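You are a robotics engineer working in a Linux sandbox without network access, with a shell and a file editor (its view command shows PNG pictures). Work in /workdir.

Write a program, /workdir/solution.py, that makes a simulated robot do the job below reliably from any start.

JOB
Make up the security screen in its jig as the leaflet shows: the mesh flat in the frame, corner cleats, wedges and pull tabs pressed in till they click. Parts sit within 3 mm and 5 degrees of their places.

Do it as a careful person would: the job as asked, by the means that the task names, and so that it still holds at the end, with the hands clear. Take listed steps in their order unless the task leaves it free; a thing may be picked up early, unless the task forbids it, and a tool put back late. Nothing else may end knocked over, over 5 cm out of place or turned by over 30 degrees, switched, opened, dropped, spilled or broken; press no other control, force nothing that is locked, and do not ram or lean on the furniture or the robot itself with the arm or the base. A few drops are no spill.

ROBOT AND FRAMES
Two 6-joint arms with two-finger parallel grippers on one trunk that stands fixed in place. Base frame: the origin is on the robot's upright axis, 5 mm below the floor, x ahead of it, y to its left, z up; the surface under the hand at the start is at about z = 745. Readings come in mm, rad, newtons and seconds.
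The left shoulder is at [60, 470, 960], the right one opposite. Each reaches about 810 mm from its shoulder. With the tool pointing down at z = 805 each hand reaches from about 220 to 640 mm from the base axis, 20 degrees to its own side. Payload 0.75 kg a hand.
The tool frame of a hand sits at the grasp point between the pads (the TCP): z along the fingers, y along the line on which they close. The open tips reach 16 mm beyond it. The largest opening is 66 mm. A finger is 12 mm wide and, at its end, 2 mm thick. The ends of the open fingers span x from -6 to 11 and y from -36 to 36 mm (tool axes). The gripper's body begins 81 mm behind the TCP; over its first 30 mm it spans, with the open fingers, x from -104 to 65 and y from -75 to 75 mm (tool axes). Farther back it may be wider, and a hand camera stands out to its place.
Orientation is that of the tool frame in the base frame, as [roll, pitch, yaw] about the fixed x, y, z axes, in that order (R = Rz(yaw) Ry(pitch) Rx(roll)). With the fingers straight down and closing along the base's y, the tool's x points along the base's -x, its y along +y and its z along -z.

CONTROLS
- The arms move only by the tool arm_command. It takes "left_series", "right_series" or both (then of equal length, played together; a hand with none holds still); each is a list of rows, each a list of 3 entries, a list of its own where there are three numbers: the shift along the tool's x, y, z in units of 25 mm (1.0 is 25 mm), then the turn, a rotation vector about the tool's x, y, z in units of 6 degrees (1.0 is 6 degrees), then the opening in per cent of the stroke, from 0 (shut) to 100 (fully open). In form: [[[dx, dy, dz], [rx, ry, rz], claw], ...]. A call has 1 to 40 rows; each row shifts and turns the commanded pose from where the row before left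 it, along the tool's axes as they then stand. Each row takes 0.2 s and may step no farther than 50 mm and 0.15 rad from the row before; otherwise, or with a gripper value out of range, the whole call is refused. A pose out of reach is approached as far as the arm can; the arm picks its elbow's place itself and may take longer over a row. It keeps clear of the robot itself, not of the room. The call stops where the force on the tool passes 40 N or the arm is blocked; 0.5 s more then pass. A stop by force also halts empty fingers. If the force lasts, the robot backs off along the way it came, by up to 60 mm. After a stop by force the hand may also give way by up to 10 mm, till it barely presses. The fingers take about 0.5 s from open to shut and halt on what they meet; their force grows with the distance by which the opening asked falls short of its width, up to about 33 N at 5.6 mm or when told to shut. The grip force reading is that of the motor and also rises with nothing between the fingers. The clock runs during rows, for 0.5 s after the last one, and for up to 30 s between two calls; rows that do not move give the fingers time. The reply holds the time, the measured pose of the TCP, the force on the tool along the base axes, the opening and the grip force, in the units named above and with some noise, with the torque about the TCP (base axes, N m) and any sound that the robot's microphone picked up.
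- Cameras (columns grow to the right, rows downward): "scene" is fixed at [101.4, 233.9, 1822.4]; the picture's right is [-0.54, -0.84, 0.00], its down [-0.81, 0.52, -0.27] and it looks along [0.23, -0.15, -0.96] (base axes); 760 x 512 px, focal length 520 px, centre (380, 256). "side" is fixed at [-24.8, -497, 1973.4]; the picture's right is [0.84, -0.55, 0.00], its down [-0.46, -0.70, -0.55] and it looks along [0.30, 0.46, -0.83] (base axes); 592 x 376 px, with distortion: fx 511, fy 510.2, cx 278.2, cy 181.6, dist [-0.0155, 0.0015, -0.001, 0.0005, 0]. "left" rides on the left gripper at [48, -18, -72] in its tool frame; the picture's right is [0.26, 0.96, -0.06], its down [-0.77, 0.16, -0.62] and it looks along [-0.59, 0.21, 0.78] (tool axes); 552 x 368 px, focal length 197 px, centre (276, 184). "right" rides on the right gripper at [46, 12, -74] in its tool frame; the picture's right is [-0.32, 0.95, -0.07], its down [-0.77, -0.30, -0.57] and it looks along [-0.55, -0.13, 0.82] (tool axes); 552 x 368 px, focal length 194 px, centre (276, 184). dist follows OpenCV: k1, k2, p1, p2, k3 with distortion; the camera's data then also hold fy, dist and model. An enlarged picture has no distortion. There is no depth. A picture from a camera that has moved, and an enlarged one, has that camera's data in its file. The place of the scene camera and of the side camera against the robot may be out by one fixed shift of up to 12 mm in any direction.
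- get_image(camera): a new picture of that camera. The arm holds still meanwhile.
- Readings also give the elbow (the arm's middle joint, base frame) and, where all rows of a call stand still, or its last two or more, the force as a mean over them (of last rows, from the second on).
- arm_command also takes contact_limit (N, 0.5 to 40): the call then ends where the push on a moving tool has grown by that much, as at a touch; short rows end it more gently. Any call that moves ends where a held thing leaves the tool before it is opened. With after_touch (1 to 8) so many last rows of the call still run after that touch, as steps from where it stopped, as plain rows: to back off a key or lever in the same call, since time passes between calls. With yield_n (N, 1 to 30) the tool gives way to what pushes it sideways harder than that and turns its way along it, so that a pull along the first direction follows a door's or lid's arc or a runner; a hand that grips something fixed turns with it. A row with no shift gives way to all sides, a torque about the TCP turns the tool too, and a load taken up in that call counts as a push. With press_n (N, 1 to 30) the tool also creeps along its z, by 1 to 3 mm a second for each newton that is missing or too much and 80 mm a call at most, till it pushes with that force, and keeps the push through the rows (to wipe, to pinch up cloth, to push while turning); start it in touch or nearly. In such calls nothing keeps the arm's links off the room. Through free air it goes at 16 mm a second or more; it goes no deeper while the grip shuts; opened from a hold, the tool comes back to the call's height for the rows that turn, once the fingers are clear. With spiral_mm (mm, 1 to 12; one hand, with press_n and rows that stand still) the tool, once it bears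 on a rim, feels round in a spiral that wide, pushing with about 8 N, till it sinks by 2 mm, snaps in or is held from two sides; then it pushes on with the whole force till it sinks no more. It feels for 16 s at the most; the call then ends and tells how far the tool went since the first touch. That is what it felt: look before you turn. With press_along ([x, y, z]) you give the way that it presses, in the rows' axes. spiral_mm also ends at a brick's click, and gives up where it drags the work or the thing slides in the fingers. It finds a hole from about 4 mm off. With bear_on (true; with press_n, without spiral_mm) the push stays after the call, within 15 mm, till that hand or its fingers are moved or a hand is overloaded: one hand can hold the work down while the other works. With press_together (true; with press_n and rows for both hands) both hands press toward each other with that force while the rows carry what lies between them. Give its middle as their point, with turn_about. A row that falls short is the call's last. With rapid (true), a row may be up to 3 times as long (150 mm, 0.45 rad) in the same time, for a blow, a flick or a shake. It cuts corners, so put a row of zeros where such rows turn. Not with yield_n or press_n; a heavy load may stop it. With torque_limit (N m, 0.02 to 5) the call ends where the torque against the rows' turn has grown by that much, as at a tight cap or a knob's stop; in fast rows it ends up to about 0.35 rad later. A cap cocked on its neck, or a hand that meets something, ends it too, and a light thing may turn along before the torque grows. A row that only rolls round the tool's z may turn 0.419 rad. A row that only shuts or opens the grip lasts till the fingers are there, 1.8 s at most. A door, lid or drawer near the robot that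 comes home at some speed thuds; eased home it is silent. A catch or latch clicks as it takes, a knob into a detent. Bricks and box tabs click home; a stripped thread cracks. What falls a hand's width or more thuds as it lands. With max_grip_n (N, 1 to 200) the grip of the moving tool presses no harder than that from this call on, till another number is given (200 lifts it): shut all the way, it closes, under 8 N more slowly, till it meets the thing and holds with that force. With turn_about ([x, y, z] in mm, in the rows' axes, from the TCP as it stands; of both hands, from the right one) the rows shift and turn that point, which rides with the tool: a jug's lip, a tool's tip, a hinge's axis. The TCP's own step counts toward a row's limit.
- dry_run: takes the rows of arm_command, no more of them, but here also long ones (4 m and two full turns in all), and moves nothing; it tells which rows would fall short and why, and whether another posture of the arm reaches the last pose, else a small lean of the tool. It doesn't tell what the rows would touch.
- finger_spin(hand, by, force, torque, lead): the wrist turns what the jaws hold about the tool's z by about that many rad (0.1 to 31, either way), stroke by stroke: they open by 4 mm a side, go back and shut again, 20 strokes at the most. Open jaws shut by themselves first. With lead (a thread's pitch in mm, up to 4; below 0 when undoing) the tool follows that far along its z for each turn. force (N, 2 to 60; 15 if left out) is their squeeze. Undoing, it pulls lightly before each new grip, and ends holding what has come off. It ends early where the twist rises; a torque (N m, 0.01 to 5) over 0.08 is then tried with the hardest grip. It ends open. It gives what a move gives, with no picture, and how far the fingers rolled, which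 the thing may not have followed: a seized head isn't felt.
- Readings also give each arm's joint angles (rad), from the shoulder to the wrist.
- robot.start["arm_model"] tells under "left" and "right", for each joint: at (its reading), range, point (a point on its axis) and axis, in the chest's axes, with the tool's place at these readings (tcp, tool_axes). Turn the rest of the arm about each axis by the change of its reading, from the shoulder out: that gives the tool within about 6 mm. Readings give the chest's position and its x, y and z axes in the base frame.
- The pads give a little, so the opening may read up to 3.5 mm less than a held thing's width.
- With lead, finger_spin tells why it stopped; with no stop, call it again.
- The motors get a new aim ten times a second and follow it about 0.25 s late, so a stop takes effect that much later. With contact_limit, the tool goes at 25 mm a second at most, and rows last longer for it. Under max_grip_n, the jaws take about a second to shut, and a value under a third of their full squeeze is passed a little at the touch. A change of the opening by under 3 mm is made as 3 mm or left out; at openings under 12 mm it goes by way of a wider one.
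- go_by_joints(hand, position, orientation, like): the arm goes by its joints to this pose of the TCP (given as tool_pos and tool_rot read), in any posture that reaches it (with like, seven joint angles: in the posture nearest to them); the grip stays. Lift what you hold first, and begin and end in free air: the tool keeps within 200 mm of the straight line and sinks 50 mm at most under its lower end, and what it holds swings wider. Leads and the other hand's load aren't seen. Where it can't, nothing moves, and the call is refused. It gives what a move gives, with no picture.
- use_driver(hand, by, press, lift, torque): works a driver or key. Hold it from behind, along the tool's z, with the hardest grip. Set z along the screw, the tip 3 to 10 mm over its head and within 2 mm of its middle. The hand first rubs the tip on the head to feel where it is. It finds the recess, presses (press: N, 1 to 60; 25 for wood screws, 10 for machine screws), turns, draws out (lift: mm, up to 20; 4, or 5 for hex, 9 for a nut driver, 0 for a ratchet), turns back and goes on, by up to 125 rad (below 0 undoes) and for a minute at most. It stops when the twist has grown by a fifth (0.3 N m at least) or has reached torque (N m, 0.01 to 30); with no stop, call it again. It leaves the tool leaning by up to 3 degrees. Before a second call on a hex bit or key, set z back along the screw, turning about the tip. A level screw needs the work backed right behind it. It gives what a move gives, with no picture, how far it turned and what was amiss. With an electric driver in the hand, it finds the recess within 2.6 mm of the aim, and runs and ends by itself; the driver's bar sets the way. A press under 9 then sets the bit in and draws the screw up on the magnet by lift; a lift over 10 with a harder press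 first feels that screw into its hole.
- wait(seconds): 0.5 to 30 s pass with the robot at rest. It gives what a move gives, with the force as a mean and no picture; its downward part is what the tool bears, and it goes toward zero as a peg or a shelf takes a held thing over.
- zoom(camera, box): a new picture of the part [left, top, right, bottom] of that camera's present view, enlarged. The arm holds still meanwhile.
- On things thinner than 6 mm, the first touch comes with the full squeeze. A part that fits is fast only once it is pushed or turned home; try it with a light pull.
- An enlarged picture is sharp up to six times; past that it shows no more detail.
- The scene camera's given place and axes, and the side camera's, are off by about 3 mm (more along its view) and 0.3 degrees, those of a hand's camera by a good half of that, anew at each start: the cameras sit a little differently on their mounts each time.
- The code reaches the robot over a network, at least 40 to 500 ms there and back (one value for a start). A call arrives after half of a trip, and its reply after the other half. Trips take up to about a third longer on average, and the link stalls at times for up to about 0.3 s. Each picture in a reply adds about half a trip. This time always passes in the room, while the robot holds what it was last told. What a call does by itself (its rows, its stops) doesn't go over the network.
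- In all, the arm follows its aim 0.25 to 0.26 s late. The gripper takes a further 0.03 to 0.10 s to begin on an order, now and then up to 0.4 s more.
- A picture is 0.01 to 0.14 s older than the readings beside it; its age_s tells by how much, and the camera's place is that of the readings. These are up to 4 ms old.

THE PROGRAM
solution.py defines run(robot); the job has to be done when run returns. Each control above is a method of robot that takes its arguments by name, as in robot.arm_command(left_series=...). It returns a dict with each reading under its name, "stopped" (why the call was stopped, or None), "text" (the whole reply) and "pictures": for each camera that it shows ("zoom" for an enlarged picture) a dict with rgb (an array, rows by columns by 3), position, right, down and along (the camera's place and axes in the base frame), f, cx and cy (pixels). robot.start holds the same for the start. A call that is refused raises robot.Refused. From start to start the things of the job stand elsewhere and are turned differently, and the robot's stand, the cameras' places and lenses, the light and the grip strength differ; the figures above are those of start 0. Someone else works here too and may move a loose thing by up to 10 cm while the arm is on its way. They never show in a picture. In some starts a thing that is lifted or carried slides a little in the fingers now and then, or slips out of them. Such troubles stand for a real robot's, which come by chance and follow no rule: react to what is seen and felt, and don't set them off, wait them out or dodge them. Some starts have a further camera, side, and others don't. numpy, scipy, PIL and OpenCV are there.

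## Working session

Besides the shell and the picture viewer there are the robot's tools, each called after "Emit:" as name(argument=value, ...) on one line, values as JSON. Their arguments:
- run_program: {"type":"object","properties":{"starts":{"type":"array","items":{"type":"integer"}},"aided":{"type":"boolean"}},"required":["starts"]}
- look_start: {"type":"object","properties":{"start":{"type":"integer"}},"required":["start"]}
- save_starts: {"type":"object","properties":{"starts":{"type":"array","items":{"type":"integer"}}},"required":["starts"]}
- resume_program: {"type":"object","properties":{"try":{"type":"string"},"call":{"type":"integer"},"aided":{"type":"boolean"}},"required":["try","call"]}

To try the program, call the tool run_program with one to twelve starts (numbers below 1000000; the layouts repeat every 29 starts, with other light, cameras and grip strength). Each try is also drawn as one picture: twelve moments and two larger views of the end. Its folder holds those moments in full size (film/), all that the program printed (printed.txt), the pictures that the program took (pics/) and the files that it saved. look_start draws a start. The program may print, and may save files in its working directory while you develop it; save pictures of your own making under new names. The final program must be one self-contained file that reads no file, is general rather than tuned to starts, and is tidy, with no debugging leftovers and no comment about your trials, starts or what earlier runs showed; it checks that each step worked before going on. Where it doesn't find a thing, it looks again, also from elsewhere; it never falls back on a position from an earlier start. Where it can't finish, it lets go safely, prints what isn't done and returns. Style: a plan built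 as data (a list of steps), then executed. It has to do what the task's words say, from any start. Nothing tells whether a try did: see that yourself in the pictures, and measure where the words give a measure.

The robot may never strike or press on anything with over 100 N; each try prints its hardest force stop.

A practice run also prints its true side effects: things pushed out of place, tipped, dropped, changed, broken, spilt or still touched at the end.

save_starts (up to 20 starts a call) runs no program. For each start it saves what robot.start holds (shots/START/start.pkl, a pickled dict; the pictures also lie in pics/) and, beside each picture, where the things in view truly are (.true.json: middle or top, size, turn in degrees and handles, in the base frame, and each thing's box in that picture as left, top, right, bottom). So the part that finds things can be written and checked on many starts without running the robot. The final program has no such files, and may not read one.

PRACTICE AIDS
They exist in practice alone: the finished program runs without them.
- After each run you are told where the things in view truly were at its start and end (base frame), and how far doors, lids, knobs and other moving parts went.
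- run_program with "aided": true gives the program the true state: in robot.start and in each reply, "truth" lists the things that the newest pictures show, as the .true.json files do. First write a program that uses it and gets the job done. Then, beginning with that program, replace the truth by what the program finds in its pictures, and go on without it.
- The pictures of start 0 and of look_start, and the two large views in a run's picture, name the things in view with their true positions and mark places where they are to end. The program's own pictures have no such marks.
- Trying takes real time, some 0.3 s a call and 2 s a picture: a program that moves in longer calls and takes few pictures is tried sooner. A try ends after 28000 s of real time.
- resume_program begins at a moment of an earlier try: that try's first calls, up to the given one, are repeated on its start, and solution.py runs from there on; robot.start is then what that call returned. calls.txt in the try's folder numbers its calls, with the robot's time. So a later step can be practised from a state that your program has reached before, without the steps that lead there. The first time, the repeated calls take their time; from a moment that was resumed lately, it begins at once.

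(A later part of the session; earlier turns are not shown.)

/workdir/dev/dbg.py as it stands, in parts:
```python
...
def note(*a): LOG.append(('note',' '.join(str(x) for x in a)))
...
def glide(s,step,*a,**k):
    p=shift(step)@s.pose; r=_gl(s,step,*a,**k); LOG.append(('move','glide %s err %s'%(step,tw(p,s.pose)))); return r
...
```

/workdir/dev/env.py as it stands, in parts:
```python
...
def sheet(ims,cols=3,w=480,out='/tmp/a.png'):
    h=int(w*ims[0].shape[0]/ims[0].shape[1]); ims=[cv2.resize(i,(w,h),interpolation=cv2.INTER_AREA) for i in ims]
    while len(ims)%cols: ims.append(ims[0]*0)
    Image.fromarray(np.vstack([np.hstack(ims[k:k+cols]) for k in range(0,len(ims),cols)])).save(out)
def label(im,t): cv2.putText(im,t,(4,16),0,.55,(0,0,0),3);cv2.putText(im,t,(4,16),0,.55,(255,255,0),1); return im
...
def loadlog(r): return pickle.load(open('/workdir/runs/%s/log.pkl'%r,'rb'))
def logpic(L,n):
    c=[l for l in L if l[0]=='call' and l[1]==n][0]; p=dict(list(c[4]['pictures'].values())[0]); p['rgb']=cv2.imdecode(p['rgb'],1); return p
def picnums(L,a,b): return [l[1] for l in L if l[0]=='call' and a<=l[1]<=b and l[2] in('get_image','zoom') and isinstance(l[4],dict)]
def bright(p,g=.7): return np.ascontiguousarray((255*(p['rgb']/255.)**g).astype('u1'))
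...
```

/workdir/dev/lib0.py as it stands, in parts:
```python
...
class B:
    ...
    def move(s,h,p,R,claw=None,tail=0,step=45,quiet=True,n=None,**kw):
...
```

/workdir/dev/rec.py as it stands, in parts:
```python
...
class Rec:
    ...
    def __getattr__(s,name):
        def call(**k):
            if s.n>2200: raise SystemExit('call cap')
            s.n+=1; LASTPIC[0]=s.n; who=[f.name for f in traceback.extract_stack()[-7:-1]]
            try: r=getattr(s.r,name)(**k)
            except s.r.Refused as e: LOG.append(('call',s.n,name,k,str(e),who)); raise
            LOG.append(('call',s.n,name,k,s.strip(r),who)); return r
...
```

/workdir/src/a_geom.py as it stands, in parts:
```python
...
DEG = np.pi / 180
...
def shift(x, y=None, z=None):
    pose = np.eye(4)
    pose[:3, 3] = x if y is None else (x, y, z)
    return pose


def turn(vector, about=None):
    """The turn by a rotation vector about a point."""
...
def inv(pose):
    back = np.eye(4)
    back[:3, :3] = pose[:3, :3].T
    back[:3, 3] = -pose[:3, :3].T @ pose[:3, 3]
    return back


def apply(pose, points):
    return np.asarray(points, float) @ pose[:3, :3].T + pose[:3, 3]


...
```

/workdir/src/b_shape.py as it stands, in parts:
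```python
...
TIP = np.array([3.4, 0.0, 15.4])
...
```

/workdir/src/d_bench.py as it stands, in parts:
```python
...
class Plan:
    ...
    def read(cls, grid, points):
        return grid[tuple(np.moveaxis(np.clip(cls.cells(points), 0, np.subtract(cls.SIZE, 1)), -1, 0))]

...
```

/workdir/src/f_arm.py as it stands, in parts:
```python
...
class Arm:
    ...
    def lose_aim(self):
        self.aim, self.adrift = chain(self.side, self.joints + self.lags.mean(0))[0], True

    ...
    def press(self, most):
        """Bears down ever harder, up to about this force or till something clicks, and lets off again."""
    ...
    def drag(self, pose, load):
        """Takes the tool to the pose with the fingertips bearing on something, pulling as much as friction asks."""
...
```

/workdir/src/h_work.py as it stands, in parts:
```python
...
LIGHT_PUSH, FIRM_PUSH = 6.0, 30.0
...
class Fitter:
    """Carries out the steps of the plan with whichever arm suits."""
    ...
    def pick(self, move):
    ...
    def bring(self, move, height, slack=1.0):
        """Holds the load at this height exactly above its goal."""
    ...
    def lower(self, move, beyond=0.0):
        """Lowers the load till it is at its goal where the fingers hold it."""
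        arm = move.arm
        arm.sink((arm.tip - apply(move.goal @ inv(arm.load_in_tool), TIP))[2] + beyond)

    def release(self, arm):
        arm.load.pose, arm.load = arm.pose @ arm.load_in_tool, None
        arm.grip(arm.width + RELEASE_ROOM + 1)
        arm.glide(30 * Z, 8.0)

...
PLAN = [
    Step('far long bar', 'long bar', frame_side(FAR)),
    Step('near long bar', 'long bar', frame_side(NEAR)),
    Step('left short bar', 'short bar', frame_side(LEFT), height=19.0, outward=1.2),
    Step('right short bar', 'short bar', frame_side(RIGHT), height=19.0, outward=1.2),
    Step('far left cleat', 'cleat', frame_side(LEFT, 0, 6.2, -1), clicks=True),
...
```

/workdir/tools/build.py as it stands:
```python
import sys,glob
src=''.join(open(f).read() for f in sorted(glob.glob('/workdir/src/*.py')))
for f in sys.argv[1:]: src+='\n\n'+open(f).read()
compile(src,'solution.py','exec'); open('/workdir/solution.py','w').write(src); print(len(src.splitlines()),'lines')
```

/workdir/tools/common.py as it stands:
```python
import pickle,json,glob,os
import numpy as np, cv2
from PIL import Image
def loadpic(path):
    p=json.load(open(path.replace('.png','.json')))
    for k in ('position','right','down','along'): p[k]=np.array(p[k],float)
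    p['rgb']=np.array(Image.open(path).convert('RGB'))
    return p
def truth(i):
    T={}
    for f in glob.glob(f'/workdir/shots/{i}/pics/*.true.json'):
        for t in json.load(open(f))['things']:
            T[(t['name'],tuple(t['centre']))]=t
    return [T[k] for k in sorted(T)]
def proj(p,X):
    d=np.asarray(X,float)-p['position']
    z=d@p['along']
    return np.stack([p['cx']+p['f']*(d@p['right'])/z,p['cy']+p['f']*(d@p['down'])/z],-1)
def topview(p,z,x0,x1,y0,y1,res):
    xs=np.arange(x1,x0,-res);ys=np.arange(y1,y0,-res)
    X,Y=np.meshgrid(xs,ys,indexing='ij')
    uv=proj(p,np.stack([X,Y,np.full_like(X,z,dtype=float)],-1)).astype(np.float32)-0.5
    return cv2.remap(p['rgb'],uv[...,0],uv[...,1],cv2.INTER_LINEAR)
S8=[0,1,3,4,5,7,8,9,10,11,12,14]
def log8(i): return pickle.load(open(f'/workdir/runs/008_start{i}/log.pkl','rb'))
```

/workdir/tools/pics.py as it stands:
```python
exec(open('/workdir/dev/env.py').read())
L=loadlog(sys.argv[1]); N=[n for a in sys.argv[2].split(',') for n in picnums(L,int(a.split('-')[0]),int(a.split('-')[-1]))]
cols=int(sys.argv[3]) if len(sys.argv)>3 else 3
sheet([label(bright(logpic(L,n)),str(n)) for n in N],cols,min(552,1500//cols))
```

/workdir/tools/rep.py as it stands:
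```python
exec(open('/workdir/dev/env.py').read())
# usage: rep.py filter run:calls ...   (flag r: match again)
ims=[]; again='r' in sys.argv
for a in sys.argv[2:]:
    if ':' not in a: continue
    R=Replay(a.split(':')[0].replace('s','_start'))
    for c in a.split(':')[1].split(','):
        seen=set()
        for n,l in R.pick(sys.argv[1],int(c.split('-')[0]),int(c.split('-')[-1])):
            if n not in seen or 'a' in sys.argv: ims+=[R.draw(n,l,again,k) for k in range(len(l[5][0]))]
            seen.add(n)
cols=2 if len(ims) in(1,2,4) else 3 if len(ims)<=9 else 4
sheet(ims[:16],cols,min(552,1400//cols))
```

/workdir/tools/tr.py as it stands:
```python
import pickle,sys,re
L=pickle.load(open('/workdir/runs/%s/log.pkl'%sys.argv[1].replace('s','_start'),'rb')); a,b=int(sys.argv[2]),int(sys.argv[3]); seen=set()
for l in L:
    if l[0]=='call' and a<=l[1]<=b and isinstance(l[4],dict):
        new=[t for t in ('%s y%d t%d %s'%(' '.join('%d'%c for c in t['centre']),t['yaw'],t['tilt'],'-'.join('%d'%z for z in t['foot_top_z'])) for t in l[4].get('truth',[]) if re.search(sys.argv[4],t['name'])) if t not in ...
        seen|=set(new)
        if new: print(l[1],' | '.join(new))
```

```bash
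cd /workdir && python3 tools/tr.py 019s6 0 330 'short frame bar' | head -12| cut -c1-150; python3 tools/show.py 019_start6 111 142 m | awk '{print $1,$2,$3}' | tr '\n' ';' | cut -c1-1500; python3 - <<'E'
exec(open('/workdir/dev/env.py').read())
L=loadlog('019_start6'); N=picnums(L,112,116); print(N)
L1=loadlog('019_start1'); print(picnums(L1,175,190))
a=bright(logpic(L,N[0]))[100:340,130:490]
sheet([label(a.copy(),'6 scene'),label(bright(logpic(L,N[1])),'6 zoom')]+[label(bright(logpic(L1,n)),'1 %d'%n) for n in picnums(L1,175,190)[-2:]],2,640)
E
```

```text
1 440 340 749 y99 t0 741-756 | 495 377 749 y102 t0 741-756
94 380 345 749 y70 t0 741-756 | 427 351 749 y68 t0 741-756
150 381 345 749 y70 t1 741-757
151 382 345 749 y70 t0 741-756 | 428 351 749 y68 t0 741-756
152 380 345 749 y69 t0 741-756 | 426 351 749 y69 t0 741-756
252 426 352 749 y69 t0 741-756
254 427 352 749 y68 t0 741-756
256 428 352 749 y68 t0 741-756
261 382 344 749 y70 t0 741-756 | 430 352 749 y68 t0 741-756
262 386 343 755 y70 t21 741-769 | 441 349 749 y68 t0 741-756
263 386 343 749 y71 t0 741-756
111 look.learn 0.73/215;111 review.best_guess 0.66/258;111 review.best_guess 0.68/264;114 find.examine 0.56/210;114 find.examine 0.27/100;115 find.examine 0.47/177;115 find.examine 0.23/86;116 find.examine 0.56/210;116 find.examine 0.28/104;117 find.examine 0.35/132;117 find.examine 0.16/63;118 find.examine 0.32/125;118 find.examine 0.18/71;119 find.examine 0.19/73;119 find.examine 0.17/68;120 find.examine 0.27/105;120 find.examine 0.36/136;121 find.examine 0.18/74;121 find.examine 0.18/72;122 find.examine 0.10/34;122 find.examine 0.16/56;123 find.examine 0.25/91;123 find.examine 0.30/110;124 find.examine 0.25/92;124 find.examine 0.34/123;125 find.examine 0.26/97;125 find.examine 0.32/118;126 find.examine 0.22/80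;126 find.examine 0.26/95;127 find.examine 0.31/122;127 find.examine 0.17/66;128 find.examine 0.53/188;128 find.examine 0.51/190;128 find.examine 0.55/176;128 find.examine 0.52/230;128 find.examine 0.47/190;128 find.examine 0.44/165;129 find.examine 0.75/283;130 find.examine 0.52/186;130 find.examine 0.52/197;130 find.examine 0.55/178;130 find.examine 0.55/246;130 find.examine 0.48/197;130 find.examine 0.46/172;131 find.examine 0.46/136;131 find.examine 0.48/158;131 find.examine 0.51/135;131 find.examine 0.63/266;131 find.examine 0.49/176;131 find.examine 0.51/188;132 find.examine 0.17/50;132 find.examine 0.15/54;132 find.examine 0.37/132;132 find.examine 0.15/53;132 find.examine 0.20/70;132 find.examine 0.18/67;133 find.examine 0.35/101;133 find.examine 0.42/143;133 
[113, 114, 115, 116]
[177, 179, 185, 188, 190]
```

View /tmp/a.png

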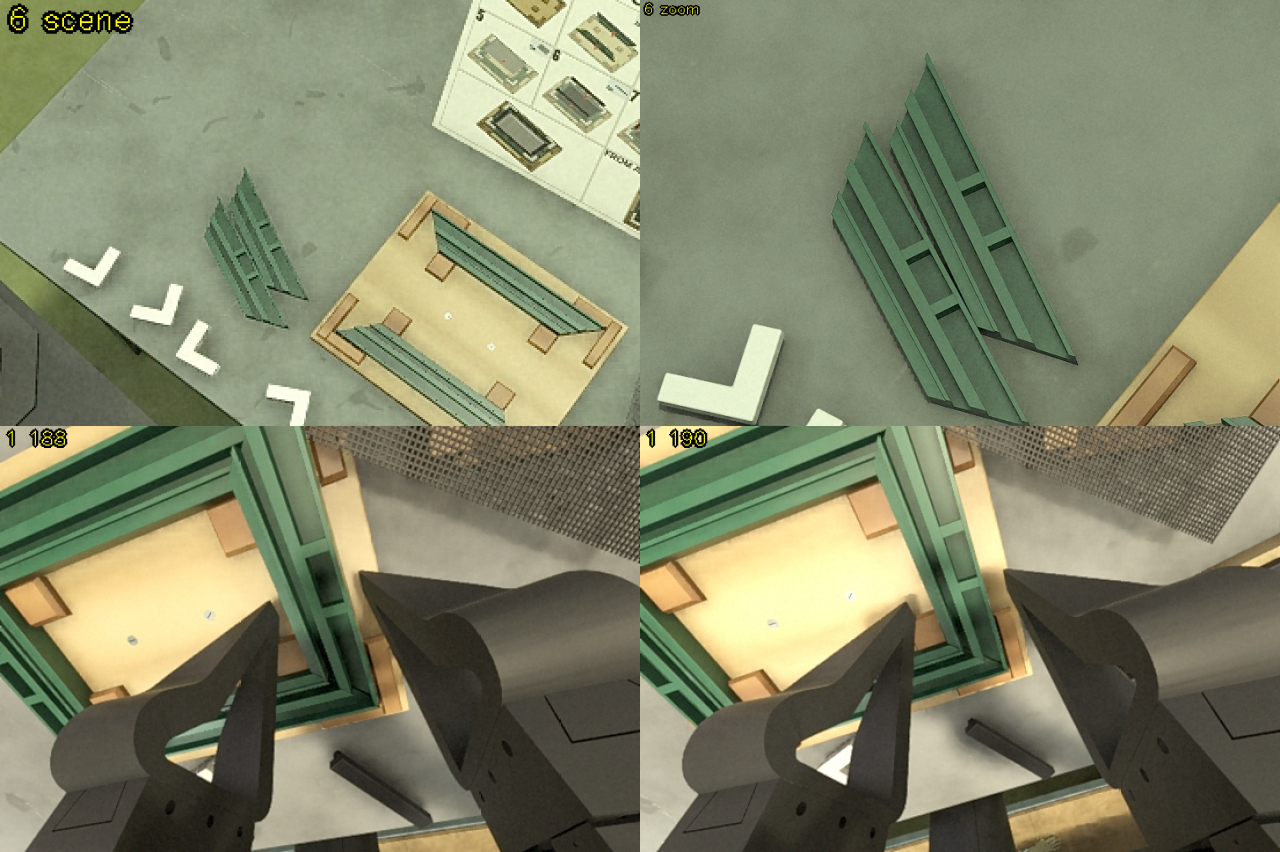

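```bash
cd /workdir && grep -l -e press_n -e spiral -r dev tools src runs/*/solution.py 2>/dev/null | head; ls dev; python3 tools/show.py 019_start10 0 760 n | cut -c1-150 | awk '/STEP 8/{p=1} p' | head -14; python3 tools/tr.py 019s10 0 760 'mesh sheet' | head -24
```

```text
runs/009_start0/solution.py
bench
dbg.py
dims.py
dims_bar.py
dims_fing.py
dims_jig.py
dims_rest.py
env.py
lib0.py
old_shape.py
rec.py
t_cal.py
t_hand.py
t_plan.py
t_survey.py
truth0.pkl
truth1.pkl
truth10.pkl
truth11.pkl
truth12.pkl
truth14.pkl
truth3.pkl
truth4.pkl
truth5.pkl
truth7.pkl
truth8.pkl
truth9.pkl
x1.py
x2.py
x3.py
x4.py
477 STEP 8 mesh
479    survey m[ 571 -422  769]
482    inspect [-310.8  -64.2    3.    -0.1   -0.5   25.8]
504    spread right cost 1.5 at [74.  0.  1.] z [-90.   0.] off [-0.  -0.   1.3  0.   0.   0. ] click False
506    watch_sheet [ 42.4 -76.8   1.3   0.    0.    0. ] [76.8  1.3]
513    touch 5.1
520    haul right cost 0.0 at [-25.  20.   2.] z [0. 0.] to [ 482.6 -124.6  767.1]
522    watch_sheet [ 24.8 -75.6   1.3   0.    0.   -0.1] [75.7  1.3]
529    touch 1.1
537    haul right cost 0.0 at [-25.  20.   2.] z [0. 0.] to [ 513.4 -111.8  767.1]
539    watch_sheet [-36.2 -52.3   1.3  -0.   -0.   -0.3] [52.8  1.3]
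546    touch 0.6
556    haul right cost 0.0 at [25. 20.  2.] z [0. 0.] to [ 512.9 -121.6  767.1]
558    watch_sheet [ 25.1 -55.5   1.3   0.    0.    0.1] [55.7  1.3]
1 579 -419 772 y116 t0 771-773
487 579 -421 775 y117 t4 768-782
488 580 -423 780 y117 t9 763-796
489 581 -424 784 y117 t15 758-810
490 582 -426 787 y117 t18 757-817
491 577 -420 801 y116 t32 753-848
492 576 -420 801 y116 t32 753-848
493 396 -223 880 y27 t54 807-954
494 429 -154 877 y-4 t32 840-914
495 429 -153 877 y-4 t32 840-914
496 430 -153 868 y-4 t31 832-905
497 430 -153 854 y-4 t31 817-890
498 406 -139 771 y4 t15 744-798
503 404 -139 770 y3 t14 744-797
510 397 -138 774 y5 t5 764-784
511 397 -138 775 y5 t4 769-781
512 398 -137 775 y4 t4 769-781
513 398 -136 775 y4 t4 769-781
514 406 -129 775 y5 t4 769-781
515 420 -122 781 y1 t15 756-807
516 432 -118 775 y0 t12 756-794
517 443 -111 772 y0 t10 756-789
518 452 -103 770 y1 t9 756-785
520 452 -104 771 y0 t3 766-776
```

```bash
cd /workdir && python3 tools/show.py 019_start10 486 500 cv | cut -c1-150; python3 tools/pics.py 019_start10 486-500,506 3; grep -n -e press_n -e spiral runs/009_start0/solution.py | cut -c1-200
```

```text
486 new.spread.grip r 2 891.4 [533.3, -359.1, 773.1] F [4.8, 3.1, -4.4] w 27.8
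487 spread.sweep.follow r 3 892.8 [530.6, -357.0, 784.6] F [-5.8, -4.3, 2.9] w 22.9
488 spread.sweep.follow r 4 894.4 [530.7, -357.9, 795.1] F [-5.1, -4.3, 2.1] w 17.9
489 spread.sweep.follow r 4 896.0 [531.2, -359.9, 805.4] F [-4.2, -3.1, 1.9] w 13.0
490 new.spread.grip r 2 897.4 [532.3, -360.7, 808.7] F [-3.3, -2.3, 3.7] w 3.1
491 glide.glide.follow r 4 899.0 [531.1, -360.6, 839.4] F [7.1, 5.3, -4.1] w 1.0
491 glide [ 0.  0. 35.] err [-1.5 -0.4 -4.1  0.2  0.3 -0.6]
493 arrive.arrive.follow r 40 908.5 [477.6, -195.7, 927.3] F [-7.1, -1.3, -1.1] w 1.0
494 arrive.arrive.follow r 13 911.9 [527.4, -176.1, 898.0] F [1.5, 0.2, 2.3] w 1.0
494 arrive [-1.3 -0.2 -1.9 -0.5 -0.2  0.3] lag [ 3 -8 -3 10  3 -1]
496 arrive.arrive.follow r 4 914.2 [529.4, -175.9, 889.1] F [0.7, -0.9, 1.6] w 1.0
496 arrive [ 0.2  0.  -0.7 -0.2 -0.1  0.2] lag [  3 -10   2  12   1  -1]
497 glide.glide.follow r 3 915.6 [528.9, -175.9, 874.2] F [1.8, -0.2, 2.0] w 1.0
497 glide [ -0.   -0.  -14.3] err [-0.9  0.1 -0.2  0.2  0.1  0.1]
498 new.spread.grip r 2 917.0 [529.0, -176.0, 874.1] F [-1.0, -0.4, 2.7] w 13.0
499 spread.sweep.follow r 3 918.4 [527.4, -188.1, 849.7] F [-0.7, -0.6, 1.5] w 18.2
500 spread.sweep.follow r 3 919.8 [526.8, -194.1, 824.4] F [-8.1, -2.1, 2.5] w 23.1
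909:    go(P(452,110,778),'pressn',15,press_n=25); go(P(452,110,778),'still'); go(P(452,110,818),'up',4)
```

View /tmp/a.png

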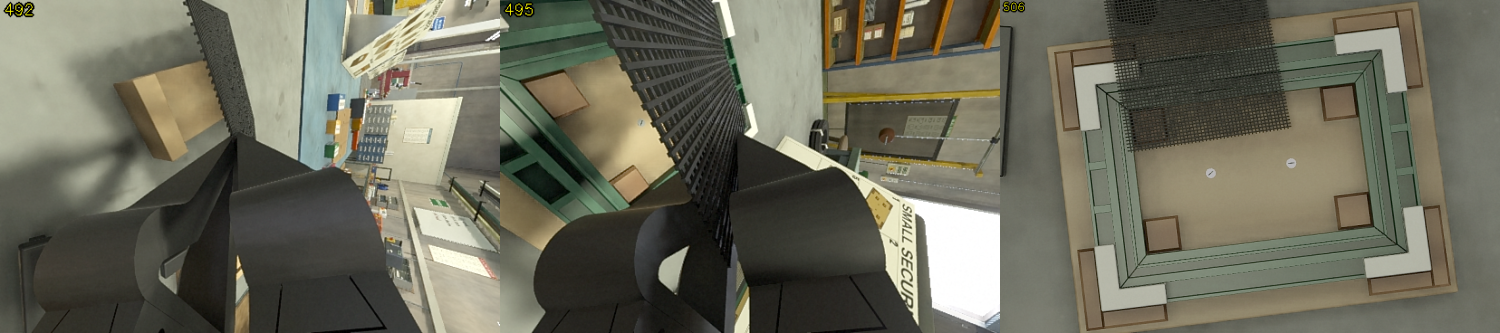

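```bash
cd /workdir && python3 tools/tr.py 019s8 738 1015 'short mesh wedge' | awk '{printf "%s; ", $0}' | sed 's/ [0-9]*-[0-9]*;/;/g' | cut -c1-2600; cat > dev/x5.py <<'E'
PLAN[:]=[s for s in PLAN if s.title in('left short bar','near long bar','left pull tab','left short wedge','near left cleat')]
def true_of(name,p):
    for l in LOG[::-1]:
        if l[0]=='call' and isinstance(l[4],dict):
            T=[t for t in l[4].get('truth',[]) if name.split()[-1] in t['name'] and 'board' not in t['name'] and np.linalg.norm(np.array(t['centre'])-p)<35]
            if T: return '%s t%d'%(T[0]['centre'],T[0]['tilt'])
_seat=Fitter.seat
def seat(self,move):
    _,arm,thing,grip,goal,_=move
    if 'bar' in thing.kind.name: return _seat(self,move)
    self.pick(move)
    for k in range(8):
        a=(k//2*100+35)*DEG; o=3.0*np.array([np.cos(a),np.sin(a),0])
        if 'wedge' in thing.kind.name: o=np.array([0,2.8*np.sign(o[1]),0])
        mv=move._replace(goal=goal@shift(o)); self.bring(mv,self.step.height); c=arm.clicks; self.lower(mv)
        rel=lambda:apply(inv(goal),arm.tip)-apply(inv(arm.load_in_tool),TIP)
        before=rel(); tb=true_of(thing.kind.name,goal[:3,3]+10*Z); n=arm.robot.n; txt=''
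        if k%2:
            r=arm.robot.arm_command(**{arm.side+'_series':[[[0,0,0],[0,0,0],0]]*2},press_n=6,spiral_mm=8,press_along=(-arm.aim[2,:3]).tolist())
            arm.note(r); arm.lose_aim(); txt=[t for t in r['text'].split('\n') if not t.startswith(('left_','right_','chest','time','stops so far','left joints allow','right joints allow'))]
        else:
            start=arm.pose; arm.press(LIGHT_PUSH)
            for j in range(7):
                if rel()[2]<4.5: break
                arm.drag(shift(2.8*turn(j*60*DEG*Z)[:3,0])@start,5.0); txt+=str(rel())
        note('EXP',thing.kind.name,'AB'[k%2],o,'before',before,tb,'after',rel(),true_of(thing.kind.name,goal[:3,3]+10*Z),arm.robot.n-n,txt)
        if arm.clicks>c or k==7: break
        arm.glide(20*Z)
    self.release(arm); thing.clicked=True
Fitter.seat=seat
E
sed -i 's/s.n>2200/s.n>CAP/; 1a CAP=1400' dev/rec.py; echo 'CAP=600' > dev/cap.py; python3 tools/build.py dev/dbg.py dev/x5.py dev/rec.py dev/cap.py
```

```text
738 380 -40 744 y-42 t90 736-753 | 334 -238 744 y102 t0; 760 379 -40 744 y-42 t91; 761 377 -43 776 y-43 t97; 763 346 47 767 y120 t65; 765 347 47 749 y120 t65; 767 347 47 744 y120 t65; 768 346 47 743 y120 t59; 769 345 46 742 y120 t49; 777 348 48 744 y121 t90; 780 350 43 746 y122 t108; 781 349 42 744 y120 t90; 816 349 42 746 y120 t107; 817 348 45 776 y121 t106; 819 362 78 768 y-90 t62; 820 361 79 767 y-90 t62; 821 360 81 748 y-90 t62; 822 362 79 749 y-90 t62; 824 362 79 748 y-90 t62; 827 359 79 744 y-89 t90; 838 365 84 747 y-88 t122; 839 367 84 746 y-88 t112; 840 379 83 742 y-88 t49; 861 383 83 742 y-87 t49; 864 382 85 742 y-89 t47; 865 381 80 769 y-89 t46; 867 547 -59 792 y-174 t5; 869 548 -59 776 y-174 t5; 870 548 -58 777 y-174 t5; 871 548 -58 776 y-174 t5; 872 549 -59 768 y-174 t10; 873 549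 -59 767 y-174 t10; 874 549 -58 767 y-174 t8; 875 550 -58 764 y-174 t3; 876 550 -58 764 y-174 t2; 878 549 -58 764 y-174 t0; 887 332 -237 744 y101 t3; 888 331 -240 780 y101 t3; 889 332 -239 781 y101 t3; 890 346 49 757 y-61 t32; 891 346 49 757 y-61 t32; 892 348 50 744 y-60 t33; 894 349 51 743 y-60 t32; 895 350 52 743 y-60 t33; 896 350 54 743 y-60 t33; 897 350 53 742 y-60 t49; 907 350 53 742 y-59 t49; 910 351 50 742 y-58 t51; 911 352 51 776 y-58 t52; 913 413 154 826 y109 t87; 914 530 146 791 y7 t104; 915 531 146 791 y7 t104; 916 531 143 777 y6 t103; 917 532 145 778 y7 t103; 918 531 144 777 y6 t103; 919 530 143 777 y6 t103; 921 531 144 777 y6 t102; 923 530 143 777 y6 t102; 924 530 146 777 y6 t102; 926 533 145 777 y5 t98; 927 533 145 777 y5 t97; 928 533 145 777 y5 t96; 929 534 144 776 y4 t91; 930 535 143 776 y4 t90; 932 536 152 782 y6 t93; 933 531 152 783 y5 t94; 934 531 152 783 y5 t94; 935 531 144 777 y4 t95; 937 533 143 777 y4 t95; 939 533 143 776 y4 t94; 941 534 142 776 y4 t92; 943 534 145 786 y4 t93; 944 531 146 790 y5 t95; 945 531 146 790 y5 t95; 946 529 144 773 y6 t104; 947 532 144 779 y6 t105; 948 532 146 777 y6 t106; 949 530 145 778 y6 t106; 951 531 145 778 y6 t106; 953 531 145 778 y7 t106; 956 533 144 778 y7 t104; 959 533 146 786 y7 t105; 960 532 147 792 y6 t105; 962 531 143 778 y6 t105; 963 531 144 778 y6 t105; 966 532 143 778 y6 t105; 969 532 142 777 y7 t105; 970 533 142 777 y7 t105; 971 532 144 786 y7 t105; 972 532 146 800 y7 t106; 973 362 113 768 y101 t104; 975 360 114 750 y101 t105; 977 355 112 750 y99 t106; 978 356 115 746 y101 t106; 979 357 118 746 y102 t106; 981 358 120 750 y100 t106; 983 359 120 746 y101 t105; 986 354 119 742 y103 t49; 987 355 119 742 y103 t49; 1011 355 119 744 y105 t90; 1014 357 116 746 y106 t111; 1015 355 116 744 y104 t90; 
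2131 lines
```

Emit:
run_program(starts=[0,13,1], aided=true)

```text
start 0: the program ran to its end; ended at 980 s after 589 calls; force stops 0; side effects: none; picture: runs/020_start0/film.png
truly, at the start (base frame, mm): long frame bar middle [675.0, 393.0, 752.0], turned 54.0 degrees; short frame bar middle [364.0, 419.0, 752.0], turned -74.0 degrees; long frame bar middle [510.0, 473.0, 752.0], turned -66.0 degrees; short frame bar middle [299.0, 354.0, 752.0], turned -75.0 degrees; steel mesh sheet middle [523.0, -199.0, 772.0], turned -80.0 degrees; corner cleat middle [291.0, 573.0, 753.0], turned 123.0 degrees; long mesh wedge middle [398.0, -228.0, 761.0], turned -85.0 degrees; corner cleat middle [224.0, 391.0, 753.0], turned 1.0 degrees; short mesh wedge middle [314.0, -235.0, 761.0], turned 95.0 degrees; pull tab middle [292.0, -8.0, 752.0], turned -11.0 degrees; corner cleat middle [287.0, 169.0, 753.0], turned 87.0 degrees; long mesh wedge middle [356.0, -231.0, 761.0], turned -85.0 degrees; corner cleat middle [252.0, 77.0, 753.0], turned 25.0 degrees; short mesh wedge middle [473.0, -66.0, 752.0], turned 3.0 degrees; pull tab middle [294.0, -72.0, 752.0], turned -77.0 degrees; wedge board middle [335.0, -233.0, 753.0], turned -85.0 degrees
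truly, at the end (base frame, mm): long frame bar middle [675.0, 393.0, 752.0], turned 54.0 degrees; short frame bar middle [471.0, 271.0, 752.0], turned -177.0 degrees; long frame bar middle [383.0, 96.0, 764.0], turned -85.0 degrees; short frame bar middle [299.0, 354.0, 752.0], turned -75.0 degrees; steel mesh sheet middle [523.0, -199.0, 772.0], turned -80.0 degrees; corner cleat middle [291.0, 573.0, 753.0], turned 123.0 degrees; long mesh wedge middle [398.0, -228.0, 761.0], turned -85.0 degrees; corner cleat middle [224.0, 391.0, 753.0], turned 1.0 degrees; short mesh wedge middle [314.0, -235.0, 761.0], turned 95.0 degrees; pull tab middle [453.0, 221.0, 771.0], turned -175.0 degrees; corner cleat middle [379.0, 190.0, 780.0], turned -176.0 degrees; long mesh wedge middle [356.0, -231.0, 761.0], turned -85.0 degrees; corner cleat middle [252.0, 77.0, 753.0], turned 25.0 degrees; short mesh wedge middle [451.0, 195.0, 764.0], turned -175.0 degrees; pull tab middle [294.0, -72.0, 752.0], turned -77.0 degrees; pull handle box middle [375.0, -853.0, 758.0], turned -87.0 degrees
near long bar: the long bar is not where it was
The screen is made up.

start 13: the program crashed; ended at 862 s after 601 calls; force stops 0; side effects: ss tab3 is still touched; picture: runs/020_start13/film.png
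truly, at the start (base frame, mm): long frame bar middle [511.0, 313.0, 750.0], turned -89.0 degrees; short frame bar middle [617.0, 254.0, 750.0], turned -69.0 degrees; long frame bar middle [438.0, 332.0, 750.0], turned -86.0 degrees; short frame bar middle [381.0, 292.0, 750.0], turned -84.0 degrees; steel mesh sheet middle [601.0, -312.0, 768.0], turned -70.0 degrees; corner cleat middle [309.0, 463.0, 751.0], turned 97.0 degrees; long mesh wedge middle [461.0, -313.0, 760.0], turned -87.0 degrees; corner cleat middle [623.0, -142.0, 751.0], turned -43.0 degrees; short mesh wedge middle [354.0, -170.0, 751.0], turned -70.0 degrees; pull tab middle [299.0, -178.0, 750.0], turned -80.0 degrees; corner cleat middle [307.0, 223.0, 751.0], turned 109.0 degrees; long mesh wedge middle [418.0, -316.0, 760.0], turned -87.0 degrees; corner cleat middle [293.0, 100.0, 751.0], turned 171.0 degrees; short mesh wedge middle [293.0, -328.0, 751.0], turned -93.0 degrees; pull tab middle [324.0, -17.0, 750.0], turned -135.0 degrees; wedge board middle [396.0, -317.0, 751.0], turned -87.0 degrees
truly, at the end (base frame, mm): long frame bar middle [425.0, 6.0, 762.0], turned -86.0 degrees; short frame bar middle [617.0, 254.0, 750.0], turned -69.0 degrees; long frame bar middle [438.0, 332.0, 750.0], turned -86.0 degrees; short frame bar middle [493.0, 116.0, 762.0], turned -176.0 degrees; steel mesh sheet middle [601.0, -312.0, 768.0], turned -70.0 degrees; corner cleat middle [309.0, 463.0, 751.0], turned 97.0 degrees; long mesh wedge middle [461.0, -313.0, 760.0], turned -87.0 degrees; corner cleat middle [623.0, -142.0, 751.0], turned -43.0 degrees; short mesh wedge middle [486.0, 109.0, 770.0], turned 4.0 degrees; pull tab middle [299.0, -178.0, 750.0], turned -80.0 degrees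; corner cleat middle [307.0, 223.0, 751.0], turned 109.0 degrees; long mesh wedge middle [418.0, -316.0, 760.0], turned -87.0 degrees; corner cleat middle [425.0, 105.0, 770.0], turned -176.0 degrees; short mesh wedge middle [293.0, -328.0, 751.0], turned -93.0 degrees; pull tab middle [500.0, 125.0, 784.0], turned 4.0 degrees; leaflet middle [801.0, 26.0, 868.0], turned -88.0 degrees
left pull tab: the tab was missed by the fingers
call cap

start 1: the program crashed; ended at 1011 s after 601 calls; force stops 0; side effects: ss tab1 is still touched; picture: runs/020_start1/film.png
truly, at the start (base frame, mm): long frame bar middle [493.0, 303.0, 748.0], turned -98.0 degrees; short frame bar middle [563.0, 285.0, 748.0], turned 74.0 degrees; long frame bar middle [668.0, 284.0, 748.0], turned -92.0 degrees; short frame bar middle [376.0, 269.0, 748.0], turned -73.0 degrees; steel mesh sheet middle [599.0, -198.0, 770.0], turned -120.0 degrees; corner cleat middle [348.0, 444.0, 748.0], turned 139.0 degrees; long mesh wedge middle [466.0, -270.0, 757.0], turned -75.0 degrees; corner cleat middle [380.0, 41.0, 748.0], turned 116.0 degrees; short mesh wedge middle [390.0, -291.0, 757.0], turned 105.0 degrees; pull tab middle [313.0, 42.0, 747.0], turned -80.0 degrees; corner cleat middle [323.0, 258.0, 748.0], turned -85.0 degrees; long mesh wedge middle [428.0, -281.0, 757.0], turned -75.0 degrees; corner cleat middle [325.0, 177.0, 748.0], turned -179.0 degrees; short mesh wedge middle [353.0, -105.0, 748.0], turned 37.0 degrees; pull tab middle [377.0, 108.0, 747.0], turned 97.0 degrees; wedge board middle [409.0, -286.0, 748.0], turned -75.0 degrees
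truly, at the end (base frame, mm): long frame bar middle [457.0, 2.0, 759.0], turned -85.0 degrees; short frame bar middle [518.0, 104.0, 759.0], turned -175.0 degrees; long frame bar middle [668.0, 284.0, 748.0], turned -92.0 degrees; short frame bar middle [376.0, 269.0, 748.0], turned -73.0 degrees; steel mesh sheet middle [599.0, -198.0, 770.0], turned -120.0 degrees; corner cleat middle [348.0, 444.0, 748.0], turned 139.0 degrees; long mesh wedge middle [466.0, -270.0, 757.0], turned -75.0 degrees; corner cleat middle [380.0, 41.0, 748.0], turned 116.0 degrees; short mesh wedge middle [518.0, 98.0, 767.0], turned 5.0 degrees; pull tab middle [517.0, 112.0, 774.0], turned 5.0 degrees; corner cleat middle [409.0, 101.0, 759.0], turned -173.0 degrees; long mesh wedge middle [428.0, -281.0, 757.0], turned -75.0 degrees; corner cleat middle [325.0, 177.0, 748.0], turned -179.0 degrees; short mesh wedge middle [353.0, -105.0, 748.0], turned 37.0 degrees; pull tab middle [357.0, 106.0, 747.0], turned 83.0 degrees; mesh rest middle [598.0, -202.0, 755.0], turned -95.0 degrees
call cap
```

```bash
cd /workdir; for s in 13 0 1; do python3 tools/show.py 020_start$s 0 999 n | grep EXP | sed 's/  */ /g; s/\[ /[/g; s/EXP //; s/before //; s/short //' | awk '{ if ($3=="A") {n=split($0,a,"] "); print substr($0,1,125)} else print substr($0,1,290)}' | head -$([ $s = 13 ] && echo 22 || echo 8); echo; done
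```

```text
209 cleat A [2.5 1.7 0. ] [3.9 3.4 7.8] None after [4.1 6.2 7.7] None 35 [3.8 6.8 7.9][1.2 4.8 7.8][3.2 -1.7 7.6][3.4 0.6 7.7
225 cleat B [2.5 1.7 0. ] [3.4 2.8 7.3] None after [0.2 -1.2 0.2] None 1 ['the left tool went since the first touch: [-4.0, 3.0, -7.3]', 'stopped in row 2 (left hand): it sank and bears again, or is held from two sides; the commanded pose is now the measured one']
261 cleat A [-2.1 2.1 0. ] [-0.4 3.6 7.5] None after [-0.4 0.2 0.7] None 27 [0.1 6.6 7.5][-4.3 5.6 7.4][-0.6 -1.6 6.4][-0.4 0
271 cleat B [-2.1 2.1 0. ] [-0.6 4.2 7.6] None after [0.7 0.4 0.6] None 1 ['the left tool went since the first touch: [-3.6, -1.4, -6.7]', 'stopped in row 2 (left hand): it sank and bears again, or is held from two sides; the commanded pose is now the measured one']
290 cleat A [-1.7 -2.5 0. ] [-0.2 -0.8 0.7] None after [-0.2 -0.6 0.5] None 2 
299 cleat B [-1.7 -2.5 0. ] [-0.6 -1.5 6.9] None after [-1.1 -1.5 1.1] None 1 ['the left tool went since the first touch: [-1.1, 0.6, 0.4]']
346 cleat A [2.7 -1.3 0. ] [7. 2.1 11.1] None after [6. 4.6 5. ] None 38 [7.1 4.9 5.3][4.3 3.8 5.1][4.9 0.4 5.1][10.1 -4.9 5.
360 cleat B [2.7 -1.3 0. ] [4.8 1.3 7.3] None after [-0. 0.2 2.7] None 1 ['the left tool went since the first touch: [-1.3, 4.8, -4.4]']
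409 wedge A [0. 2.8 0. ] [-1. 0.7 1.6] [494.0, 109.0, 772.0] t1 after [-1.7 0.7 1.7] [495.0, 109.0, 772.0] t1 2 
423 wedge B [0. 2.8 0. ] [-3. 4.8 7.4] [496.0, 105.0, 777.0] t0 after [-11.4 -0.3 2. ] [504.0, 111.0, 773.0] t2 1 ['the left tool went since the first touch: [7.8, 5.7, -5.5]', 'stopped in row 2 (left hand): it sank and bears again, or is held from two sides; the commanded pose is now the 
453 wedge A [0. 2.8 0. ] [-3.4 4.6 7.2] [496.0, 105.0, 777.0] t0 after [3.8 0.2 2.6] [489.0, 109.0, 773.0] t1 14 [-5.8 3.8 7.
463 wedge B [0. 2.8 0. ] [-3.6 3.9 7.3] [497.0, 106.0, 777.0] t0 after [4.3 9.5 4.2] [489.0, 100.0, 775.0] t0 1 ['the left tool went since the first touch: [-7.9, -6.0, -3.1]']
475 wedge A [0. -2.8 0. ] [-2.9 -0.3 2.8] [495.0, 110.0, 772.0] t1 after [-3.7 0.1 2.8] [496.0, 110.0, 773.0] t1 2 
487 wedge B [0. -2.8 0. ] [-1.7 0.1 3.2] [494.0, 110.0, 773.0] t0 after [1.1 -1. 3.6] [491.0, 110.0, 774.0] t1 1 ['the left tool went since the first touch: [-3.2, 0.2, 0.3]']
498 wedge A [0. -2.8 0. ] [-2.3 -0.2 3.1] [495.0, 110.0, 773.0] t1 after [-2.6 0.4 3.1] [495.0, 109.0, 773.0] t0 2 
513 wedge B [0. -2.8 0. ] [-2.2 -0.4 3.1] [495.0, 110.0, 773.0] t1 after [3.5 -0.7 3.2] [489.0, 110.0, 773.0] t1 1 ['the left tool went since the first touch: [-6.1, -0.2, -0.1]']

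141 cleat A [2.5 1.7 0. ] [3.7 2.9 6.3] None after [-0. -1.2 2.9] None 13 [4.4 5.9 6.5][-1.3 3.6 6.6][-0. -1.2 2.9]
151 cleat B [2.5 1.7 0. ] [2.5 2.6 6.7] None after [-4.1 -3. 6. ] None 1 ['the left tool went since the first touch: [-5.9, 6.0, -1.2]']
162 cleat A [-2.1 2.1 0. ] [-0.7 3.9 6. ] [379.0, 210.0, 789.0] t3 after [-0.6 5.5 3.6] [379.0, 210.0, 789.0] t3 2 
173 cleat B [-2.1 2.1 0. ] [-0.8 6.2 3.6] [379.0, 210.0, 789.0] t3 after [-1.4 2.4 2.4] [379.0, 210.0, 789.0] t3 1 ['the left tool went since the first touch: [-3.8, -0.2, -1.2]']
212 cleat A [-1.7 -2.5 0. ] [4.2 3.5 11.3] [379.0, 210.0, 789.0] t3 after [1.8 6.9 11.2] [379.0, 210.0, 789.0] t3 30 [4.7 6.9
223 cleat B [-1.7 -2.5 0. ] [-0.3 0.1 3.8] [379.0, 210.0, 789.0] t3 after [-2.9 -3. 4.7] [379.0, 210.0, 789.0] t3 1 ['the left tool went since the first touch: [-3.1, 3.0, 1.1]']
266 cleat A [2.7 -1.3 0. ] [7.8 3.4 10.9] [367.0, 198.0, 786.0] t2 after [4.5 7.9 8.1] [367.0, 198.0, 786.0] t2 31 [8.1 6.1 1
277 cleat B [2.7 -1.3 0. ] [1.3 1.2 5.2] [367.0, 198.0, 786.0] t2 after [0.5 -5.8 4.2] [367.0, 198.0, 786.0] t2 1 ['the left tool went since the first touch: [-6.9, -0.1, -1.0]']

147 cleat A [2.5 1.7 0. ] [3.1 1. 6.6] [457.0, 91.0, 773.0] t1 after [0.3 -0.2 0.3] [456.0, 93.0, 766.0] t2 17 [4.2 0.7 6. ][
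161 cleat B [2.5 1.7 0. ] [5.7 4.1 8.4] [457.0, 92.0, 778.0] t2 after [5.6 12.4 8.3] [457.0, 92.0, 778.0] t2 1 ['the left tool went since the first touch: [8.5, 0.5, -0.1]']
191 cleat A [-2.1 2.1 0. ] [1.7 5.6 10.3] [459.0, 94.0, 777.0] t0 after [0.3 -0.9 2.8] [454.0, 94.0, 768.0] t1 19 [1.7 8.1 6.
205 cleat B [-2.1 2.1 0. ] [-0.3 3.4 6.9] [459.0, 94.0, 774.0] t2 after [0.1 -0.1 0.3] [455.0, 94.0, 767.0] t0 1 ['the left tool went since the first touch: [-3.1, -0.5, -6.6]']
262 cleat A [-1.7 -2.5 0. ] [1.6 1. 7.6] [456.0, 92.0, 775.0] t7 after [3.8 0.4 4.6] [456.0, 90.0, 773.0] t13 46 [3.8 0. 4.9]
273 cleat B [-1.7 -2.5 0. ] [3.2 0.4 9.7] [456.0, 91.0, 776.0] t2 after [5.3 -1.4 6.4] [455.0, 88.0, 773.0] t2 1 ['the left tool went since the first touch: [-1.3, -2.3, -3.2]']
332 cleat A [2.7 -1.3 0. ] [3.5 0.3 6.6] [455.0, 91.0, 773.0] t1 after [3. 0.3 6.3] [456.0, 91.0, 772.0] t3 50 [2.8 1. 6.6][0
348 cleat B [2.7 -1.3 0. ] [4.7 -0.4 7.2] [455.0, 90.0, 773.0] t1 after [1.6 -16.9 6.8] [438.0, 91.0, 773.0] t1 1 ['the left tool went since the first touch: [-16.9, 1.9, -0.5]']
```

```bash
cd /workdir && python3 tools/show.py 019_start1 178 188 cv | cut -c1-130; python3 tools/tr.py 019s1 160 192 'frame bar' | tail -8; python3 - <<'E'
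exec(open('/workdir/dev/env.py').read())
L1=loadlog('019_start1')
sheet([label(cv2.resize(bright(logpic(L1,n))[0:200,100:400],(750,500),interpolation=cv2.INTER_CUBIC),'%d'%n) for n in (185,188)],2,750)
E
```

```text
178 arrive.arrive.follow r 5 369.9 [526.2, -92.2, 792.5] F [2.2, 0.4, 1.4] w 33.2
178 arrive [ 0.2 -0.3  0.4 -0.   0.  -0.1] lag [  6  -4 -14  -5   5   4]
180 glide.glide.follow r 4 372.3 [525.7, -91.2, 777.6] F [-6.5, -5.1, 6.8] w 33.2
180 glide [ -0.   -0.  -19.1] err [-0.9  1.3  4.6 -0.2 -0.3  0.1]
181 new.lower.sink r 1 373.3 [525.8, -90.9, 777.4] F [-6.1, -5.0, 9.2] w 33.2
182 new.lower.sink r 1 374.4 [526.2, -90.4, 777.0] F [-5.7, -4.0, 10.3] w 33.2
183 seat.new.press r 2 375.5 [526.4, -90.2, 776.1] F [-7.1, -7.1, 17.9] w 33.2
184 seat.new.press r 3 376.9 [526.4, -90.1, 776.1] F [-7.9, -6.9, 11.9] w 33.2
186 seat.release.grip r 2 379.1 [524.2, -90.8, 768.3] F [-3.1, -1.8, 3.8] w 41.3
187 glide.glide.follow r 4 380.8 [521.7, -91.9, 794.1] F [1.3, 0.2, -3.0] w 41.3
187 glide [ 0.  0. 30.] err [-2.4 -1.2 -4.2 -0.5  0.5 -0.1]
175 534 -90 777 y5 t0 770-785
176 535 -89 778 y5 t0 771-786
177 535 -89 778 y5 t0 771-785
179 535 -90 778 y5 t0 771-785
180 458 2 759 y-85 t0 752-766 | 534 -88 764 y5 t4 752-776
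182 594 15 759 y95 t0 752-766 | 535 -87 763 y5 t3 752-775
183 535 -87 763 y5 t4 751-775
186 535 -87 768 y6 t11 748-788
```

View /tmp/a.png

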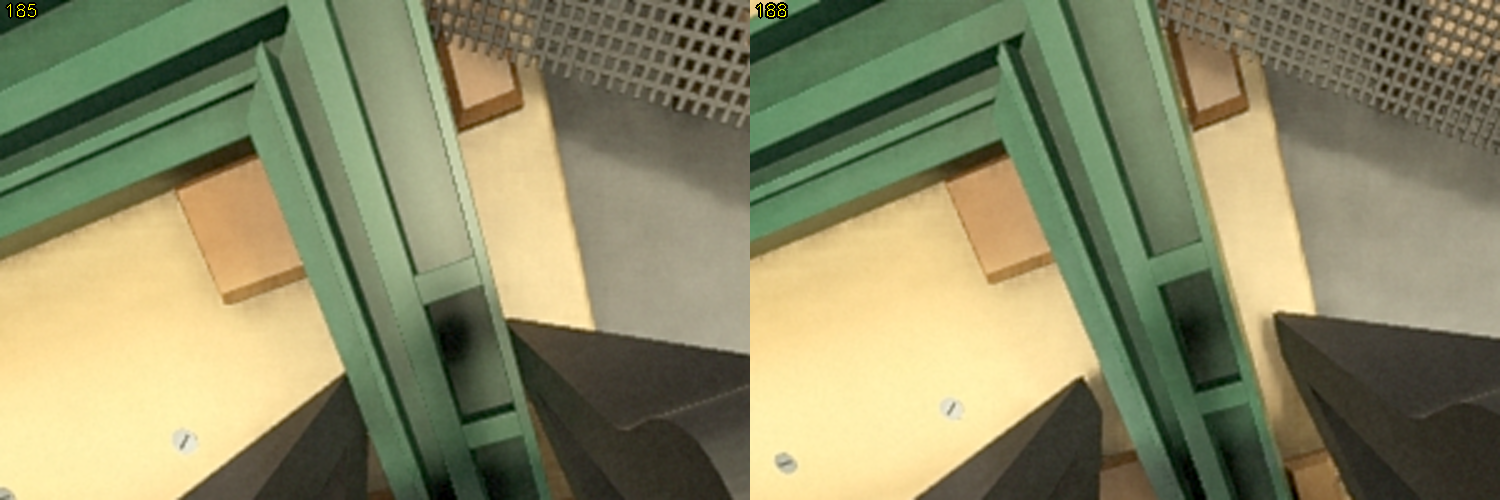

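```bash
cd /workdir && ls src && python3 tools/show.py 019_start1 172 190 m | cut -c1-130; python3 tools/rep.py 'look.learn|watch_load' 019s1:179,185 a; cat src/e_kin.py | sed -n 60,125p
```

```text
a_geom.py
b_shape.py
c_match.py
d_bench.py
e_kin.py
f_arm.py
g_plan.py
h_work.py
174    look.learn 0.80/294 [-0.2  0.2 -0.2 -0.1 -0.   0. ]
174    watch_load.best_guess 0.44/157 [-0.1 -0.2 -1.1 -0.6  0.4 -0.3]
174    watch_load.best_guess 0.73/260 [ 0.5  0.  -4.5 -0.3  0.6 -0.1]
177    look.learn 0.78/285 [ 0.2  0.5 -0.1  0.  -0.1 -0. ]
177    watch_load.best_guess 0.71/249 [ 0. -0.  0. -0.  0.  0.]
177    watch_load.best_guess 0.71/249 [ 0.  -0.   0.  -0.1  0.1  0. ]
179    look.learn 0.79/286 [ 0.1  0.3 -0.  -0.  -0.  -0. ]
179    watch_load.best_guess 0.71/250 [ 0. -0.  0. -0. -0.  0.]
179    watch_load.best_guess 0.71/251 [ 0.  -0.   0.1 -0.1 -0.  -0. ]
185    look.learn 0.78/280 [-0.1 -0.2 -0.  -0.1 -0.  -0. ]
185    watch_load.best_guess 0.64/218 [-0.2  0.1  0.6 -0.5 -2.   0.1]
185    watch_load.best_guess 0.65/222 [-0.4  0.1  0.4 -0.7 -3.  -0.1]
188    look.learn 0.77/313 [ 0.1 -0.   0.4 -0.1  0.  -0. ]
188    review.best_guess 0.34/94 [ 0.5 -2.  -0.3 -0.  -0.   0. ]
188    review.best_guess 0.71/235 [ 0.2  0.5  4.9 -5.1 -3.3  0.1]
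190    look.learn 0.78/320 [-0.3  0.1  0.3 -0.  -0.  -0. ]
190    refind.learn 0.71/192 [-0.1  0.1  0.1 -0.7 -1.4 -0.3]
        _, shoulder, elbow, roll, pitch, _ = np.moveaxis(joints, -1, 0)
        fore = np.sin(shoulder + elbow)
        loads = (np.sin(shoulder + CRANK), fore, -fore * np.sin(roll) * np.sin(pitch),
                 fore * np.cos(roll) * np.cos(pitch) + np.cos(shoulder + elbow) * np.sin(pitch))
        errors = np.zeros_like(joints) + values[self.OFFSETS]
        errors[..., 1:5] += np.stack(loads, -1) * values[self.SAG]
        return errors

    def base(self, values):
        return twisted(np.eye(4), values[self.BASE], self.ANCHOR)

    def in_world(self, pose, values):
        return self.base(values) @ shift((pose[:3, 3] - self.ANCHOR) * values[self.SCALE]) @ pose

    def tool(self, joints):
        return self.in_world(chain(self.side, joints + self.errors(joints, self.values))[0], self.values)

    def camera_in_tool(self, values):
        return twisted(self.mount, values[self.CAMERA])

    def camera(self, joints, values):
        tool = chain(self.side, joints + self.errors(joints, values))[0]
        return self.in_world(tool @ self.camera_in_tool(values), values)

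    def joints(self, poses):
        """The readings at which the tool truly has these poses."""
        poses = inv(self.base(self.values)) @ poses
        poses[..., :3, 3] = self.ANCHOR + (poses[..., :3, 3] - self.ANCHOR) / (1 + self.values[self.SCALE])
        true = joints_of(self.side, poses)
        return true - self.errors(true - self.values[self.OFFSETS], self.values)

    def rates(self, camera, pivot):
        """The twist of a camera pose, given as a function of the values, for a change of each value."""
        pose, steps = camera(self.values), np.diag(self.DOUBTS * 0.01)
        return np.array([twist_between(pose, camera(self.values + step), pivot) / step.sum() for step in steps]).T

    def wander(self, place):
        """The scene camera's map is not quite true to scale, so it holds less well far from the last look."""
        self.covariance[self.BASE, self.BASE] += doubt_of(0.003 * np.linalg.norm(place - self.last_place), 0)
        self.last_place = place

    def learn(self, view, camera, pivot, landmarks, others, play=doubt_of(0.25, 0.08), least=0.45):
        """Corrects the values and the view's pose by where the landmarks show, given the play that they have.

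        The match that is returned holds the motion that remains for the landmarks; it is None if they don't show.
        """
        rates = self.rates(camera, pivot)
        doubt = 2 * rates @ self.covariance @ rates.T + play + doubt_of(0.7, 0.25)
        before = view.pose = camera(self.values)
        found = match([(view, others)], landmarks, pivot, doubt)
        if found.share < least or found.count < 15:
            return None
        seen = -twist_between(np.eye(4), found.motion, pivot)
        damping = np.linalg.inv(np.eye(6) + 0.2 * found.information @ play) * 0.2
        pull = damping @ (found.information + np.linalg.inv(doubt)) @ seen
        self.covariance = np.linalg.inv(np.linalg.inv(self.covariance) + rates.T @ damping @ found.information @ rates)
        self.values = self.values + self.covariance @ rates.T @ pull
        view.pose = camera(self.values)
        return found._replace(motion=view.pose @ inv(before) @ found.motion)
```

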